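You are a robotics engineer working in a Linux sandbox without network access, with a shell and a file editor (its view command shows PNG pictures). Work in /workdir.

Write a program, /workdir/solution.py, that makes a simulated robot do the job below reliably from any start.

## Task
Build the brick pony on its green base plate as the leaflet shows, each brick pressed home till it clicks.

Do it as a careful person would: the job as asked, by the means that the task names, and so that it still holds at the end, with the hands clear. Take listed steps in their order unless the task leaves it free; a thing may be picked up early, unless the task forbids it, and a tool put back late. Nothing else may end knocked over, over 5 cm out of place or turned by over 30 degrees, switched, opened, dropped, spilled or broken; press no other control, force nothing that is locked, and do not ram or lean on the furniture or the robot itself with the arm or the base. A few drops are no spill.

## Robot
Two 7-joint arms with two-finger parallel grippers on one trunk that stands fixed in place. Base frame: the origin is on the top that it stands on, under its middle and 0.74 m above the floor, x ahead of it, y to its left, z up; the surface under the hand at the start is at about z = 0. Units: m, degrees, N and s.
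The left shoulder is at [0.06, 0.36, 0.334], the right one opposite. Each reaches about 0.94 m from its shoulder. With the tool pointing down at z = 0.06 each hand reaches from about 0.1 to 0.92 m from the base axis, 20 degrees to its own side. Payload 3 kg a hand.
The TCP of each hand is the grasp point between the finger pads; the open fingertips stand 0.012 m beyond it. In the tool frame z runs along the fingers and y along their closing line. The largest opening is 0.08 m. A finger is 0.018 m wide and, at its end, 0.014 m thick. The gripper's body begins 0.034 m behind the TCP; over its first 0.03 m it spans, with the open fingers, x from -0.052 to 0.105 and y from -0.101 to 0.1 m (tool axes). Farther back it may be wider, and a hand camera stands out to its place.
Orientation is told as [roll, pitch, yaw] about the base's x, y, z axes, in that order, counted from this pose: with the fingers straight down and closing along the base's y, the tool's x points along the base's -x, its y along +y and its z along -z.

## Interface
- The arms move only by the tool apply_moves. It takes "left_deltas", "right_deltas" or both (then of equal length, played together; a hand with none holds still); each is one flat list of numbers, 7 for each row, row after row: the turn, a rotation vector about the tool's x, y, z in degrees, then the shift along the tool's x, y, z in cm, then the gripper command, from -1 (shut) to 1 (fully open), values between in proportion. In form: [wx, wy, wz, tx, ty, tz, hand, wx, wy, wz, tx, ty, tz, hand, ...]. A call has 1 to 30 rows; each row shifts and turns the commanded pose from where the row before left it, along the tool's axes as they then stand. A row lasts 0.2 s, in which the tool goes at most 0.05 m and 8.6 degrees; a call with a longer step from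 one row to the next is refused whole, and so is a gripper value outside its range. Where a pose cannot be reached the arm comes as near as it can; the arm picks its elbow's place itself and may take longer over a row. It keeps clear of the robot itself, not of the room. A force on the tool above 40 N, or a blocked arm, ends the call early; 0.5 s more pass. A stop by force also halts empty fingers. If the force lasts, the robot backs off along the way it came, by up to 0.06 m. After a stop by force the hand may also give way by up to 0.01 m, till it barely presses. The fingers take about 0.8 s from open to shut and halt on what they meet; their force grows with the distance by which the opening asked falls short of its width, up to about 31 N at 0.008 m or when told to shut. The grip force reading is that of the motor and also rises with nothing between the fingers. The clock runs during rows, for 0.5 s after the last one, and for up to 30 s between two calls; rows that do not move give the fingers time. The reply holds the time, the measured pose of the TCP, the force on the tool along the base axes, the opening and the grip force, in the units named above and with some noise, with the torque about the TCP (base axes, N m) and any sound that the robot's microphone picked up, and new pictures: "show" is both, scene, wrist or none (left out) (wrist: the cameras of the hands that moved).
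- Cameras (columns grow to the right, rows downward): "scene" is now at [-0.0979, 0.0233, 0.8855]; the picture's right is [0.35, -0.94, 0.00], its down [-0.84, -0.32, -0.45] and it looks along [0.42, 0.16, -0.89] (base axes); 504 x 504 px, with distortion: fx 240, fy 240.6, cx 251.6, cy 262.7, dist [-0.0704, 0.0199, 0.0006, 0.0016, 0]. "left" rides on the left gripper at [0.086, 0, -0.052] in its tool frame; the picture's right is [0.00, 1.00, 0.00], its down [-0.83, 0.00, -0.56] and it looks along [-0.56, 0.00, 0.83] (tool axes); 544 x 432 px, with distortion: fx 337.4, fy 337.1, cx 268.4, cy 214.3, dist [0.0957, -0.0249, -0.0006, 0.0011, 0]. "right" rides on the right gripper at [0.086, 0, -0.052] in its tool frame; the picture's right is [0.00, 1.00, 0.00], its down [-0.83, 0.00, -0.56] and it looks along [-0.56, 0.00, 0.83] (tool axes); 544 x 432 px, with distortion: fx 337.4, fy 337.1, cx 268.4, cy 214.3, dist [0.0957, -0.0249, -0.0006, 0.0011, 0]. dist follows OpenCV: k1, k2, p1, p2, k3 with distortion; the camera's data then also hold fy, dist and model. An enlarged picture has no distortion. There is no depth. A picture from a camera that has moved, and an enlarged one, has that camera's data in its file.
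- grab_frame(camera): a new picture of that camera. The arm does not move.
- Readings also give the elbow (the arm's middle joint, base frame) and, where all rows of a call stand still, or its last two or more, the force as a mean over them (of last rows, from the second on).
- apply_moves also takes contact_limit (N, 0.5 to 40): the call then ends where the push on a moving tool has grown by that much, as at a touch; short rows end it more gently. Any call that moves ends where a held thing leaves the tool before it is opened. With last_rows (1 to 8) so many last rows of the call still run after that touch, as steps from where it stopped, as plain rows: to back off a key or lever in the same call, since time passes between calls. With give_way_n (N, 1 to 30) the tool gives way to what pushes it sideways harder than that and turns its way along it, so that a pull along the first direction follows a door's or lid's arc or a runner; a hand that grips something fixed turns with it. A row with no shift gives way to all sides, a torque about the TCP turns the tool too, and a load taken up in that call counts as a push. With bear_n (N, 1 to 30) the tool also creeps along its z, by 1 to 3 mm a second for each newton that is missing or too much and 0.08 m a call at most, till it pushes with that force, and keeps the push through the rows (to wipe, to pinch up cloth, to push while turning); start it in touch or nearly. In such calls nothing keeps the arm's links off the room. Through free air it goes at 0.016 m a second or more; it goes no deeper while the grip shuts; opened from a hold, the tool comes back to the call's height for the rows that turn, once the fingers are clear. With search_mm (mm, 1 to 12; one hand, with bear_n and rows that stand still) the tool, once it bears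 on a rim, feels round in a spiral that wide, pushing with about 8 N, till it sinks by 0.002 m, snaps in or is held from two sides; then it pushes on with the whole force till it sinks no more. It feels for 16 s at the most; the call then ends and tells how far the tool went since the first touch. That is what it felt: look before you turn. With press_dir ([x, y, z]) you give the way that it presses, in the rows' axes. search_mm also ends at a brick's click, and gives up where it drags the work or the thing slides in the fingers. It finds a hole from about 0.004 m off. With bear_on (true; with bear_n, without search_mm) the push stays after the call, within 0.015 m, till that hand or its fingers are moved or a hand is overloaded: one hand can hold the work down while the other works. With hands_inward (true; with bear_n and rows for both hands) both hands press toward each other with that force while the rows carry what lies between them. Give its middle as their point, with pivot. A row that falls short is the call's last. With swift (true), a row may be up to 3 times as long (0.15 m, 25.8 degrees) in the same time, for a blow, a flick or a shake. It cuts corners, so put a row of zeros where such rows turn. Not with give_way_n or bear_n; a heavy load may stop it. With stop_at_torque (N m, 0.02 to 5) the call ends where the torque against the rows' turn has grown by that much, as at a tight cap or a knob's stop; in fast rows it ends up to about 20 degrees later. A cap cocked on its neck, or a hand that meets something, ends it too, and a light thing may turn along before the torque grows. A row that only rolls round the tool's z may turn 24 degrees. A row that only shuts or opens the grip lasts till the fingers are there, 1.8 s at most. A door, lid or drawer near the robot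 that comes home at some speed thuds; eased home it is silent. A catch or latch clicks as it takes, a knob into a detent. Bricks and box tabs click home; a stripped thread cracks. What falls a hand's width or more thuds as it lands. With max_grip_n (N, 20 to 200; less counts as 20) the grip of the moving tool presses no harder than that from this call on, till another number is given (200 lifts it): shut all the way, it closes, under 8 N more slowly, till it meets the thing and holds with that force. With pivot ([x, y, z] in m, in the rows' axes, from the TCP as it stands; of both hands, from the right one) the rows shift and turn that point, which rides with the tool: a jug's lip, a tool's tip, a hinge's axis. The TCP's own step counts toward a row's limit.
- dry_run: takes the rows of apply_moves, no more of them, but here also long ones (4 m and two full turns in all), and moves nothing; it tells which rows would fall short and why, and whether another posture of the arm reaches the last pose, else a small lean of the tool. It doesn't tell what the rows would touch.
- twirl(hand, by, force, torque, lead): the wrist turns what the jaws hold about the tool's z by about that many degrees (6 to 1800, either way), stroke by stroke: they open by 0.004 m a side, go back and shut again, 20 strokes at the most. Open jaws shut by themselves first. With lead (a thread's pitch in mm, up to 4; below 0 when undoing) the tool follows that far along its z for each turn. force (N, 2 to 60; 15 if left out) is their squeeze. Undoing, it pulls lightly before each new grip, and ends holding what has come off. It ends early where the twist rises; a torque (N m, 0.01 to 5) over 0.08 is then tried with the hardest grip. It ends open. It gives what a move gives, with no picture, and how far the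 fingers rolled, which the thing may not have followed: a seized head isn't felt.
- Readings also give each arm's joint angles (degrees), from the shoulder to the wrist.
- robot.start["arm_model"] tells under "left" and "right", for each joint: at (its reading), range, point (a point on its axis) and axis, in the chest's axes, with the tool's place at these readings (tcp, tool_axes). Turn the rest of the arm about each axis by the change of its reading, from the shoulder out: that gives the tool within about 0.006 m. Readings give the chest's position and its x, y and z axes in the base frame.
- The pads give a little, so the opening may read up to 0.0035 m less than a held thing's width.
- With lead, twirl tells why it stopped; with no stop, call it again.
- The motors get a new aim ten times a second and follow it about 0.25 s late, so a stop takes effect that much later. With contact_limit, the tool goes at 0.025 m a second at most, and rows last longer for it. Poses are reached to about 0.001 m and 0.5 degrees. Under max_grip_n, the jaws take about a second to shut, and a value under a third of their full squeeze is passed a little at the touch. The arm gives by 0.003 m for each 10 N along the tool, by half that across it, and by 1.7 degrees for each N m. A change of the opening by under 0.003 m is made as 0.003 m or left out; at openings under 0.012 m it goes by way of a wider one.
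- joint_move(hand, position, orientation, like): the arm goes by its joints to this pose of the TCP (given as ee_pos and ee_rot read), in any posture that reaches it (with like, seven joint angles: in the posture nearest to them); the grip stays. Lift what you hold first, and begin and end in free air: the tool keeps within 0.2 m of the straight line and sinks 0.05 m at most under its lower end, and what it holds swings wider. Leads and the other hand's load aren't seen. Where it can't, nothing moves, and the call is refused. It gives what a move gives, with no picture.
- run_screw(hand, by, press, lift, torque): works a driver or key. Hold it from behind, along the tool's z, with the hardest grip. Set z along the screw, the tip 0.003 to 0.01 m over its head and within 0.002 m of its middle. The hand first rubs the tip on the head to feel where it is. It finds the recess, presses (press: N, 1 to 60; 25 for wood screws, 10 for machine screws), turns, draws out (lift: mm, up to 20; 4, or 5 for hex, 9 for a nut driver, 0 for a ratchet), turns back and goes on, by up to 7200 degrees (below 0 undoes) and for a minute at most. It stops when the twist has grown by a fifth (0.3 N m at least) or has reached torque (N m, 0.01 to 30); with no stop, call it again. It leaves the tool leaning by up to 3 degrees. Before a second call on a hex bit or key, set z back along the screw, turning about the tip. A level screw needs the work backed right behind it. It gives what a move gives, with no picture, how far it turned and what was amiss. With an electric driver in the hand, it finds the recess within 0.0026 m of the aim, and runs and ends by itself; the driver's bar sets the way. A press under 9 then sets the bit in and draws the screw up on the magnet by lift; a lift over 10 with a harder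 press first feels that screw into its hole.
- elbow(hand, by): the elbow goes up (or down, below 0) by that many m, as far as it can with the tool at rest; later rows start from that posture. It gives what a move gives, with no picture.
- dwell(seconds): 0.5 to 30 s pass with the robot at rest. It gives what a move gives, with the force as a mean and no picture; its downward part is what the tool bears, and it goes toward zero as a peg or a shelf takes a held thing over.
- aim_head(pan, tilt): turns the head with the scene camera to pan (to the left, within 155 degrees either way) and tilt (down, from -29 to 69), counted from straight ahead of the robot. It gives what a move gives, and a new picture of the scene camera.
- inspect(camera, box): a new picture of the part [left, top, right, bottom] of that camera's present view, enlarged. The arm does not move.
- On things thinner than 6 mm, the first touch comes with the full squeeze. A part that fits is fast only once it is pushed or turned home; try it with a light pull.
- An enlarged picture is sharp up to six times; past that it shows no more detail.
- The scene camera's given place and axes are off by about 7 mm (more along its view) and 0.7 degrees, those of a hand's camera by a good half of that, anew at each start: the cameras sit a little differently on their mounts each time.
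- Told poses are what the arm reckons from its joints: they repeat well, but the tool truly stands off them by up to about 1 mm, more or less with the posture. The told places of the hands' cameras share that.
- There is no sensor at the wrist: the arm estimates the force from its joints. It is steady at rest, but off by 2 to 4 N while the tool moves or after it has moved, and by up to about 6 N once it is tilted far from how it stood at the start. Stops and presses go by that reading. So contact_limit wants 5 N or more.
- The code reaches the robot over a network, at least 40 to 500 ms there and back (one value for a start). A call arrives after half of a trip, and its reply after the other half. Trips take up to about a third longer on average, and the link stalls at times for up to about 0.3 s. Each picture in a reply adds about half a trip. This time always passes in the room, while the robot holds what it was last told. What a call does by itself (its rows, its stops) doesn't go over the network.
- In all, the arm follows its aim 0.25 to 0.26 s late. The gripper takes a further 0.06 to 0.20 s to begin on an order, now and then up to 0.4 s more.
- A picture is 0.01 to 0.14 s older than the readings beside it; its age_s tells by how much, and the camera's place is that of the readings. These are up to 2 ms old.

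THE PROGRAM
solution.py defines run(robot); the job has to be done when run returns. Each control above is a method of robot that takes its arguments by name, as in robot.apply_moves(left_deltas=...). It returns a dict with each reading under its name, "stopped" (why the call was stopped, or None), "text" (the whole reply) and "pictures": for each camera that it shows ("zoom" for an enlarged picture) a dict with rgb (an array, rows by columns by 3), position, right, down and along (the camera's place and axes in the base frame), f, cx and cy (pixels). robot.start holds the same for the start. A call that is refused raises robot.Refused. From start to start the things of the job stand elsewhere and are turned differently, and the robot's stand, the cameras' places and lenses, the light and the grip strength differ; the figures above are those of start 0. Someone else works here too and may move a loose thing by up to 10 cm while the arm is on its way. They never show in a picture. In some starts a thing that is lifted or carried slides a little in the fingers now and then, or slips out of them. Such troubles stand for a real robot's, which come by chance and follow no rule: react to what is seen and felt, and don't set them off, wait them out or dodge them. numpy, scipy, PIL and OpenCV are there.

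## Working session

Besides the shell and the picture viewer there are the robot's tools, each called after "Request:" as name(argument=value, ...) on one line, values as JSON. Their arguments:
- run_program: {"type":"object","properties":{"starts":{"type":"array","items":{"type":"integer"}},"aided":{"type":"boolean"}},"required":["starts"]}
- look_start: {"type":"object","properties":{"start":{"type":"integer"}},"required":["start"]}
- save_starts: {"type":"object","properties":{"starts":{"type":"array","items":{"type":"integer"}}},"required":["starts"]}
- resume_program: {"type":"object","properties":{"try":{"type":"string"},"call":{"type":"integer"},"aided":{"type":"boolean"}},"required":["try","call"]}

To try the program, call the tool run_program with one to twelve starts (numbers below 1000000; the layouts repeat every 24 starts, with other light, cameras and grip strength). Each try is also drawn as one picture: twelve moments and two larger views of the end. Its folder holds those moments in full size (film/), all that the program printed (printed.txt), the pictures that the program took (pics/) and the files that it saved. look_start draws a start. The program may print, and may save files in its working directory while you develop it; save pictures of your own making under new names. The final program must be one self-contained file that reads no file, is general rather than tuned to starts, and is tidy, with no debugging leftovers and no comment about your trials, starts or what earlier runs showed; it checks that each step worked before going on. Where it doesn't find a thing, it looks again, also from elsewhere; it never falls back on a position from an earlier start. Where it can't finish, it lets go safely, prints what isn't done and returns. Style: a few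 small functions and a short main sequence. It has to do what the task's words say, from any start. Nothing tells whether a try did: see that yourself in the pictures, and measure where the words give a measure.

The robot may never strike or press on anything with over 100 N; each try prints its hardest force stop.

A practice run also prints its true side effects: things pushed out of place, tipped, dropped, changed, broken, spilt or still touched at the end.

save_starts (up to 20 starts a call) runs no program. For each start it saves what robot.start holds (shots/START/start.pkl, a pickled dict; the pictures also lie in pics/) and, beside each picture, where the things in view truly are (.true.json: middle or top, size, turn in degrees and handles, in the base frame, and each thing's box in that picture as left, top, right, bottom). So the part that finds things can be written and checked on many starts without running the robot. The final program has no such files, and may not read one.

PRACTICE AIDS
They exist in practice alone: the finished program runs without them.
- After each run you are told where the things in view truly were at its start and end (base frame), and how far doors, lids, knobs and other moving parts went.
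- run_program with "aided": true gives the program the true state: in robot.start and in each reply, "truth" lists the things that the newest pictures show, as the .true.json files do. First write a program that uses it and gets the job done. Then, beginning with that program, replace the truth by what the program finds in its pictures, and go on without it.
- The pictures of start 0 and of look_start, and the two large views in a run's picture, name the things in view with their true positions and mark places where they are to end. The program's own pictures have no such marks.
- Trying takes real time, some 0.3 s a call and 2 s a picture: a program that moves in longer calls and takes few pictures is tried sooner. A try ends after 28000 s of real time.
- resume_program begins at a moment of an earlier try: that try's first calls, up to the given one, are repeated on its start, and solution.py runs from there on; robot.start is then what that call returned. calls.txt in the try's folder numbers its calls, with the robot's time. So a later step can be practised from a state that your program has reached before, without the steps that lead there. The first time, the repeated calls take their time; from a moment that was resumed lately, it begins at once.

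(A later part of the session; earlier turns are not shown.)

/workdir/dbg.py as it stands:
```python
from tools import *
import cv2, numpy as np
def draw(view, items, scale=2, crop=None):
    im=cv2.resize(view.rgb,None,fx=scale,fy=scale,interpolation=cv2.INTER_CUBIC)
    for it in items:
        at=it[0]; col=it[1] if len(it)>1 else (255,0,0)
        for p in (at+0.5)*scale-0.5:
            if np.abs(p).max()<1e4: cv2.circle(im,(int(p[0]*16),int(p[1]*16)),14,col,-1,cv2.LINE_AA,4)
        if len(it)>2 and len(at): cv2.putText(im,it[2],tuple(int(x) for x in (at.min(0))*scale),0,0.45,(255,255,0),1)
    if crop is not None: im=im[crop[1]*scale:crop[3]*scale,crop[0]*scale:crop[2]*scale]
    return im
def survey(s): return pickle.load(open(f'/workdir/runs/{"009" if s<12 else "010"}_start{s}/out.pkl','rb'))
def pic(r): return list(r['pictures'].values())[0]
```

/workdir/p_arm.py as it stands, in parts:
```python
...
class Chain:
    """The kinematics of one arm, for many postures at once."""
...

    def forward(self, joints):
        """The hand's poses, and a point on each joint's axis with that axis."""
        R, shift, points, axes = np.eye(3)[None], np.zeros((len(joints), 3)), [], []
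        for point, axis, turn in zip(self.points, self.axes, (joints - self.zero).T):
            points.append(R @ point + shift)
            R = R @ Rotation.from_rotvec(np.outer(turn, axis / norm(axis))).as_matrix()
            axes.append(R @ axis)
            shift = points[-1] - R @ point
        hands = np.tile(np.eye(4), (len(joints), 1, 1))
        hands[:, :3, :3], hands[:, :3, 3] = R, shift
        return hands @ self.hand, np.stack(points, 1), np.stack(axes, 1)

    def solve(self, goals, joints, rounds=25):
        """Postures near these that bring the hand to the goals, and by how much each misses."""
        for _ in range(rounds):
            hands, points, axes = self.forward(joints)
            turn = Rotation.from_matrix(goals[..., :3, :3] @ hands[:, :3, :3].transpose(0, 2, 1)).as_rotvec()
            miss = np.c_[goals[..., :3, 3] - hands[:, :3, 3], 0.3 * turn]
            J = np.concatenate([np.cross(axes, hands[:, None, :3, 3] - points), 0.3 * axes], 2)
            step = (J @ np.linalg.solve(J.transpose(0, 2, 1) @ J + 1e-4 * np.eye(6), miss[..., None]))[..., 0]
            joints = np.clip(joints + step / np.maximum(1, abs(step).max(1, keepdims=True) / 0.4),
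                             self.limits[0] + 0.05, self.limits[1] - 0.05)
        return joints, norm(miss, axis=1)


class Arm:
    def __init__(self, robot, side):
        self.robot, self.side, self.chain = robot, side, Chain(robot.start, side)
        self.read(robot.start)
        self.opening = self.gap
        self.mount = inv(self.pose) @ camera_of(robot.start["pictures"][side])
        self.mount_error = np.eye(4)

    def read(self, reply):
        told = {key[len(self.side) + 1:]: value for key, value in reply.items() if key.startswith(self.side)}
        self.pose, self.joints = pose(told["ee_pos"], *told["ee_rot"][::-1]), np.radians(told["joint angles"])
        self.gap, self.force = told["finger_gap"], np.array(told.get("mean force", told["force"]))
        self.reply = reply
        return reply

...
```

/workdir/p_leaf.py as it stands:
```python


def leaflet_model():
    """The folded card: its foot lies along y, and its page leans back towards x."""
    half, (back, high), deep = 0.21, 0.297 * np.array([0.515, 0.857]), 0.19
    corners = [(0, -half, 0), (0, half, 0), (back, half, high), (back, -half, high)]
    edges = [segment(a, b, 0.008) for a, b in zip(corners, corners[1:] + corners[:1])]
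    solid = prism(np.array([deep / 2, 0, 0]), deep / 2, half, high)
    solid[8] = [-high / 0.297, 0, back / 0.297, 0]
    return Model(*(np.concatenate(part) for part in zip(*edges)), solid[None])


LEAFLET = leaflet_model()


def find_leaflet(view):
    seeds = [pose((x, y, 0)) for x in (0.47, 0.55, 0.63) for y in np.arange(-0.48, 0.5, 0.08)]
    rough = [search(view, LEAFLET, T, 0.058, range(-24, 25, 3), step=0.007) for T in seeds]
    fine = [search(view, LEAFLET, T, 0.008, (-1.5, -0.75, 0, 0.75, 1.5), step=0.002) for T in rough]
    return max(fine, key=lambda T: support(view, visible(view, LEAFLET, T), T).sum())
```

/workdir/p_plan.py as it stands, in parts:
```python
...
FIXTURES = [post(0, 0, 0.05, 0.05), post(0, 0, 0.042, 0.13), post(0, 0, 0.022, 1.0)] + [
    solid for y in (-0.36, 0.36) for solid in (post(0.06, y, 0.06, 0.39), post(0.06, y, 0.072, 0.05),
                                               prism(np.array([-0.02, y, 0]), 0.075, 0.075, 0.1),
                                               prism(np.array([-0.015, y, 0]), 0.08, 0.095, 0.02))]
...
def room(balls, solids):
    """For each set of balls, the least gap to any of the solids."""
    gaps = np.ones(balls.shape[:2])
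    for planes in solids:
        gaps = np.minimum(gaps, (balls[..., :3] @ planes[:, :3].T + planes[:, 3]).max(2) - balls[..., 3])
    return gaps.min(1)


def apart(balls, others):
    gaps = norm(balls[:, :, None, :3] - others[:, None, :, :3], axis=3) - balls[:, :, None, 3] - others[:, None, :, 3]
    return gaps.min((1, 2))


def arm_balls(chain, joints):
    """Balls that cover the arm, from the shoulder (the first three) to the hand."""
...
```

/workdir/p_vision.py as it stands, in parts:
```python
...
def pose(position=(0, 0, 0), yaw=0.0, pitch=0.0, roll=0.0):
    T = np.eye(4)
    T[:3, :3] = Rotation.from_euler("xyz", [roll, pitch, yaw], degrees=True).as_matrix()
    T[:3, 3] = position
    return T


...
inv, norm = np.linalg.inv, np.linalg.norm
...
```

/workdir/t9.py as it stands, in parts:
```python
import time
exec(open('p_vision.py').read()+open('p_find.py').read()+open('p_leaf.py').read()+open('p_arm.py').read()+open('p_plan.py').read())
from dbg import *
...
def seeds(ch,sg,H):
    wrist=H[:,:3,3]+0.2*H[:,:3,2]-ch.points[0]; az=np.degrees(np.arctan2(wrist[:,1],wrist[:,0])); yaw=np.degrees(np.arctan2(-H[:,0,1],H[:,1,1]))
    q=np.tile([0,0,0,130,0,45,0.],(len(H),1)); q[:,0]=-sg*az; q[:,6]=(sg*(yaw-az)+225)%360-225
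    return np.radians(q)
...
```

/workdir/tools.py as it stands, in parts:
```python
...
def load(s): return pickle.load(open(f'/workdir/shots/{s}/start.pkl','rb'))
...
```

```bash
cd /workdir && export OMP_NUM_THREADS=1; (python3 t9.py 1 12 > /tmp/a.txt &  python3 t9.py 12 24 > /tmp/b.txt; wait); cat /tmp/a.txt /tmp/b.txt | sed 's/None/-/g; s/, / /g' | cut -c1-420
```

```text
1 plate [0.304 0.082] 78 [20 20] | round [0.17 0.42] [- - - 0]| 2x2 [0.12 0.13] [- 0 0 0]| 2x2 [0.28 0.37] [- 0 0 0]| slope [0.17 0.29] [- - 0 10]    relays 0
2 plate [ 0.398 -0.106] 16 [20 20] | plate [ 0.18 -0.42] [- - - 30]| peg [0.24 0.35] [- 0 0 0]    relays 0
3 plate [ 0.408 -0.104] -5 [20 20] | 2x2 [0.35 0.49] [- 0 0 0]| 2x2 [0.22 0.34] [- 20 0 0]| 2x2 [ 0.01 -0.15] [- - 10 10]| 2x3 [0.32 0.43] [- 0 0 0]| slope [0.16 0.44] [- - - -]| slope [ 0.34 -0.21] [10 0 0 0]    relays 0
4 plate [ 0.297 -0.187] -78 [20 1] | 2x2 [ 0.17 -0.37] [- - - 10]| 2x6 [ 0.19 -0.59] [- 40 20 10]| 2x2 [ 0.28 -0.55] [- 0 0 0]| slope [ 0.31 -0.33] [20 10 0 0]| 2x2 [ 0.31 -0.46] [- 0 0 0]| slope [ 0.07 -0.14] [- 10 0 10]    relays 4
5 plate [ 0.255 -0.028] -63 [20 19] | 2x6 [ 0.25 -0.36] [- 0 10 40]| tile [ 0.34 -0.47] [- 0 0 0]| 2x3 [0.18 0.45] [- - - -]| slope [ 0.09 -0.03] [- - 10 10]    relays 0
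6 plate [0.306 0.141] -92 [12 20] | round [0.23 0.53] [- - 0 0]| round [0.23 0.33] [- 0 0 0]| 2x2 [0.15 0.47] [- - - -]| 2x2 [0.08 0.14] [- 0 0 0]| 2x3 [0.41 0.15] [30 20 10 10]| 2x2 [ 0.2  -0.29] [- 0 0 0]| 2x2 [0.21 0.38] [- - 0 0]| 2x3 [0.33 0.41] [- 0 0 0]    relays 1
7 plate [ 0.331 -0.252] -96 [20 1] | round [ 0.1 -0. ] [- - 0 0]| 2x6 [ 0.19 -0.28] [- 0 0 0]| 2x2 [ 0.17 -0.37] [- - - 0]| 2x2 [ 0.05 -0.22] [- - - -]| 2x2 [ 0.22 -0.6 ] [- 0 0 0]| slope [ 0.15 -0.09] [- 0 0 0]| plate [ 0.27 -0.42] [- 30 30 10]| peg [ 0.1  -0.12] [- 0 0 0]    relays 6
8 plate [0.377 0.176] -6 [18 20] | round [0.22 0.36] [- - 0 0]| 2x2 [0.33 0.5 ] [- 0 0 0]| 2x3 [0.28 0.59] [- 20 20 20]| 2x2 [0.18 0.27] [- 20 10 20]| tile [0.15 0.1 ] [- 0 0 0]| 2x2 [0.25 0.41] [- 40 0 0]| 2x3 [0.35 0.07] [40 30 30 30]| 1x2 [0.32 0.27] [10 40 - 50]| plate [ 0.07 -0.07] [- - 30 0]| peg [0.22 0.51] [- - 0 0]    relays 0
9 plate [ 0.303 -0.113] -180 [20 9] | 2x6 [ 0.35 -0.48] [- 10 20 20]| 2x2 [ 0.07 -0.1 ] [- 10 10 10]| 2x3 [ 0.1  -0.04] [- - 0 0]| slope [ 0.29 -0.36] [- 0 0 0]    relays 3
10 plate [ 0.396 -0.26 ] 55 [20 15] | 2x2 [0.13 0.06] [- 0 0 0]| 2x2 [ 0.14 -0.44] [- - - -]| 1x2 [0.26 0.38] [- 20 0 0]| plate [ 0.09 -0.13] [- 0 0 0]    relays 1
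11 plate [0.188 0.164] 22 [0 20] | 2x2 [0.21 0.35] [- - 0 20]| 2x2 [ 0.2  -0.45] [- - - 0]| 2x3 [ 0.1  -0.04] [- - 10 10]| slope [0.25 0.45] [- - 0 0]    relays 5
12 plate [0.214 0.325] -100 [0 1] | 2x2 [0.33 0.4 ] [- 0 0 20]| 2x2 [0.35 0.48] [- 0 0 0]| tile [ 0.11 -0.06] [- 10 0 0]| 2x2 [0.27 0.46] [- - 0 0]| slope [0.29 0.57] [- 0 0 0]    relays 15
13 plate [ 0.411 -0.062] -46 [20 20] | 2x2 [0.28 0.37] [- 0 0 0]| 2x3 [0.14 0.07] [- 0 0 10]| 2x2 [ 0.26 -0.39] [- 20 0 0]| 2x3 [0.27 0.47] [- - 0 0]| slope [0.19 0.29] [- 40 0 20]    relays 0
14 plate [ 0.411 -0.223] -84 [20 20] | 2x2 [ 0.3  -0.44] [- 0 0 0]| 2x2 [0.38 0.4 ] [- 0 0 0]| 2x3 [0.48 0.14] [20 10 0 0]| 1x2 [0.32 0.46] [- 20 10 10]| slope [0.21 0.35] [- - 60 70]    relays 0
15 plate [ 0.185 -0.197] 22 [19 0] | tile [ 0.28 -0.34] [- 0 0 10]| plate [ 0.21 -0.51] [- - 0 0]    relays 7
16 plate [ 0.314 -0.114] -82 [20 14] | 2x2 [ 0.33 -0.48] [- 0 0 0]| 1x2 [0.14 0.24] [10 10 70 60]| slope [ 0.23 -0.42] [- - 10 0]| plate [ 0.3 -0.4] [- 0 0 0]| peg [ 0.09 -0.04] [- - 0 0]    relays 0
17 plate [ 0.285 -0.188] 83 [20 1] | 2x2 [ 0.16 -0.07] [- 0 0 0]| 2x2 [ 0.17 -0.3 ] [- - 20 0]| 2x6 [ 0.16 -0.6 ] [- 30 0 0]| 2x2 [ 0.16 -0.42] [- - - -]| 2x2 [ 0.36 -0.41] [- 0 0 0]| plate [ 0.25 -0.36] [- 0 - 20]| peg [0.09 0.2 ] [- 0 0 0]    relays 3
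18 plate [ 0.411 -0.345] -95 [8 19] | round [ 0.16 -0.09] [- 0 0 0]| 2x6 [ 0.27 -0.38] [- 20 0 0]| tile [ 0.23 -0.49] [- - 0 0]| 2x2 [ 0.09 -0.19] [- 0 30 10]| 2x3 [0.12 0.12] [- 0 0 0]| slope [0.21 0.34] [- 30 30 50]| slope [ 0.36 -0.21] [20 0 0 0]    relays 2
19 plate [ 0.299 -0.103] -90 [20 8] | 2x2 [ 0.21 -0.11] [10 0 20 10]| slope [0.31 0.06] [10 0 0 0]| 1x2 [0.12 0.03] [10 - 0 0]| slope [0.08 0.11] [- 0 20 10]| peg [0.08 0.22] [- 0 - -]    relays 3
20 plate [ 0.296 -0.01 ] 114 [20 20] | 2x2 [0.3  0.39] [- 10 0 0]| 2x3 [0.14 0.06] [- 0 0 10]| 2x2 [ 0.29 -0.35] [- 0 0 0]| 2x2 [ 0.22 -0.47] [- - - 0]| 2x3 [0.54 0.17] [30 10 10 20]| slope [0.19 0.42] [- - - 70]    relays 0
21 plate [ 0.179 -0.039] 9 [15 16] | 2x2 [0.31 0.48] [- 0 0 0]| 2x6 [0.13 0.13] [- 0 0 0]| 2x2 [ 0.16 -0.28] [- - 0 -]| 2x2 [0.17 0.49] [- - - 0]| slope [0.2  0.37] [- - 0 0]| plate [ 0.33 -0.44] [- 0 0 0]    relays 3
22 plate [0.403 0.004] 43 [20 20] | 2x2 [0.2  0.36] [- - 0 0]    relays 0
23 plate [ 0.35  -0.075] -108 [20 20] | round [0.18 0.53] [- - 0 0]| 2x2 [0.29 0.36] [- 0 0 0]| 2x2 [0.1  0.01] [20 - 20 10]| 2x2 [ 0.1  -0.11] [- 0 0 0]| slope [0.48 0.03] [10 0 - -]| peg [0.06 0.13] [- 0 0 0]    relays 0
```

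```bash
cd /workdir && python3 - <<'E'
s=open('p_arm.py').read()
a=s.index('    def forward'); b=s.index('class Arm')
s=s[:a]+'''    def forward(self, joints):
        """The hand's poses, and a point on each joint's axis with that axis."""
        R, shift, points, axes = np.eye(3)[None], np.zeros((len(joints), 3)), [], []
        for point, axis, turn in zip(self.points, self.axes, (joints - self.zero).T[..., None, None]):
            points.append(R @ point + shift)
            cross = np.cross(np.eye(3), axis / norm(axis))
            R = R @ (np.eye(3) + np.sin(turn) * cross + (1 - np.cos(turn)) * (cross @ cross))
            axes.append(R @ axis)
            shift = points[-1] - R @ point
        hands = np.tile(np.eye(4), (len(joints), 1, 1))
        hands[:, :3, :3], hands[:, :3, 3] = R, shift
        return hands @ self.hand, np.stack(points, 1), np.stack(axes, 1)

    def solve(self, goals, joints, rounds=20):
        """Postures near these that bring the hand to the goals, and by how much each misses."""
        for _ in range(rounds):
            hands, points, axes = self.forward(joints)
            turn = np.cross(hands[:, :3, :3], goals[..., :3, :3], axis=-2).sum(-1) / 2
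            miss = np.c_[goals[..., :3, 3] - hands[:, :3, 3], 0.3 * turn]
            J = np.concatenate([np.cross(axes, hands[:, None, :3, 3] - points), 0.3 * axes], 2)
            step = (J @ np.linalg.solve(J.transpose(0, 2, 1) @ J + 1e-4 * np.eye(6), miss[..., None]))[..., 0]
            joints = np.clip(joints + step / np.maximum(1, abs(step).max(1, keepdims=True) / 0.4),
                             self.limits[0] + 0.08, self.limits[1] - 0.08)
        return joints, abs(hands - goals).max((1, 2))


'''+s[b:]
open('p_arm.py','w').write(s)
E
cat > t10.py <<'E'
exec(open('t9.py').read().split('tot=0')[0])
st0=load(1); CH={k:Chain(st0,k) for k in ('left','right')}
print({k:CH[k].axes[0] for k in CH})
ch=CH['left']; rng=np.random.default_rng(0)
for r in (0.11,0.14,0.17,0.2,0.23,0.26,0.3):
  for lean in (0,15,30,45):
    H=pose((0.06+r,0.36,0.018),0,lean)[None].repeat(300,0)
    q0=seeds(ch,1,H)+rng.uniform(-1,1,(300,7))*[1,.3,1,.3,2,.3,1]
    q,m=ch.solve(H,q0,30); B=arm_balls(ch,q); c=np.where(m<1e-3,np.minimum(room(B[:,7:],FIXTURES),apart(B[:,9:],B[:,:3])),-1); i=c.argmax()
    qn,mn=ch.solve(H[:1],seeds(ch,1,H[:1])); Bn=arm_balls(ch,qn)
    print(r,lean,'%.3f'%c[i],np.degrees(q[i]).round(0),(c>0.01).mean().round(2),'nat %.3f'%np.where(mn<1e-3,np.minimum(room(Bn[:,7:],FIXTURES),apart(Bn[:,9:],Bn[:,:3])),-1)[0],np.degrees(qn[0]).round(0))
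E
python3 t10.py
```

```text
{'left': array([ 0.,  0., -1.]), 'right': array([0., 0., 1.])}
0.11 0 -1.000 [159. -11. 159. 169. 159.  11. 114.] 0.0 nat -1.000 [ -0. -94.   0. 169.   0.  92.  -0.]
0.11 15 -1.000 [-16. -94. -13. 169. -14.  98.  -7.] 0.0 nat -1.000 [ -0. -94.  -0. 169.  -0.  96.  -0.]
0.11 30 -1.000 [  2.  -2.  -2. 169.  -0.  26.   0.] 0.0 nat -1.000 [ -0.  -2.  -0. 169.  -0.  26.   0.]
0.11 45 0.010 [-73. -73. 119. 165.  77.  93. -52.] 0.0 nat -1.000 [ -0.  15.  -0. 169.  -0.  38.   0.]
0.14 0 -0.035 [  25.   16.   -9.  169.  155.    6. -138.] 0.0 nat -1.000 [ -0. -94.   0. 169.   0.  86.  -0.]
0.14 15 -0.015 [  20.   27.  -35.  163. -128.  -15.  114.] 0.0 nat -1.000 [ -0. -94.  -0. 169.  -0.  90.  -0.]
0.14 30 -1.000 [-40.   9.  31. 169. -19.  26.  12.] 0.0 nat -1.000 [ -0.   6.  -0. 169.  -0.  25.   0.]
0.14 45 0.040 [  2.  16.  -1. 168.   1.  41.  -1.] 0.98 nat 0.040 [ -0.  16.  -0. 168.  -0.  41.   0.]
0.17 0 -0.005 [ -36.   17.   14.  168. -137.    6.  114.] 0.0 nat -1.000 [ -0. -94.   0. 169.   0.  81.  -0.]
0.17 15 0.015 [ 142.  -34. -130.  161.  114.  -25. -104.] 0.0 nat -1.000 [ -0.  -2.  -0. 169.  -0.  11.   0.]
0.17 30 0.036 [104.  65. -66. 166.  80.  77. -51.] 0.02 nat -1.000 [ -0.  10.  -0. 169.  -0.  27.   0.]
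0.17 45 0.064 [-75. -92. 115. 155.  77. 109. -56.] 0.97 nat 0.064 [ -0.  17.  -0. 163.  -0.  45.   0.]
0.2 0 0.015 [ -22.   18.    3.  163. -134.    1.  114.] 0.49 nat -1.000 [ -0. -17.  -0. 169.   0.  -1.  -0.]
0.2 15 -1.000 [ 60.  16. -40. 169.  60.  18. -40.] 0.0 nat -1.000 [ -0.   7.  -0. 169.  -0.  10.   0.]
0.2 30 0.059 [-19.  13.  15. 168. -10.  30.   7.] 0.97 nat 0.059 [ -0.  12.  -0. 168.  -0.  30.  -0.]
0.2 45 0.088 [-46.  26.  37. 157. -24.  52.  18.] 0.97 nat 0.088 [ -0.  19.  -0. 158.  -0.  48.  -0.]
0.23 0 0.043 [ 24.  18.  -4. 163. 116.   1. -95.] 0.43 nat -1.000 [  0.  10.  -0. 169.  -0. -12.   0.]
0.23 15 0.042 [-65.  20.  46. 168. -59.  23.  40.] 0.02 nat -1.000 [ -0.  10.  -0. 169.  -0.  12.  -0.]
0.23 30 0.089 [ 30.  16. -25. 163.  16.  34. -11.] 0.98 nat 0.089 [ -0.  14.  -0. 163.  -0.  33.  -0.]
0.23 45 0.118 [-27.  23.  23. 152. -13.  52.  10.] 0.97 nat 0.118 [ -0.  21.  -0. 153.  -0.  51.  -0.]
0.26 0 0.073 [   4.   21.  -19.  156. -118.   -8.  104.] 0.48 nat -1.000 [ -0.  14.   0. 169.   0. -10.  -0.]
0.26 15 0.093 [-13.  13.   9. 168. -12.  15.   8.] 0.98 nat 0.093 [ -0.  12.  -0. 168.  -0.  15.  -0.]
0.26 30 0.119 [ 30.  18. -25. 158.  16.  37. -12.] 0.99 nat 0.119 [ -0.  16.  -0. 158.  -0.  36.  -0.]
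0.26 45 0.148 [-49.  33.  41. 146. -27.  60.  21.] 0.98 nat 0.148 [ -0.  23.  -0. 147.  -0.  54.  -0.]
0.3 0 0.113 [ -19.   27.   31.  147.  122.  -16. -114.] 0.97 nat 0.097 [ -0.  16.   0. 169.   0.  -5.  -0.]
0.3 15 0.133 [  5.  15.  -4. 161.   4.  19.  -3.] 0.99 nat 0.133 [ -0.  15.  -0. 161.  -0.  19.  -0.]
0.3 30 0.159 [-33.  22.  28. 151. -19.  42.  14.] 0.99 nat 0.159 [ -0.  19.  -0. 151.  -0.  40.  -0.]
0.3 45 0.188 [ 17.  27. -15. 140.   9.  59.  -7.] 0.99 nat 0.188 [ -0.  26.  -0. 140.  -0.  59.  -0.]
```

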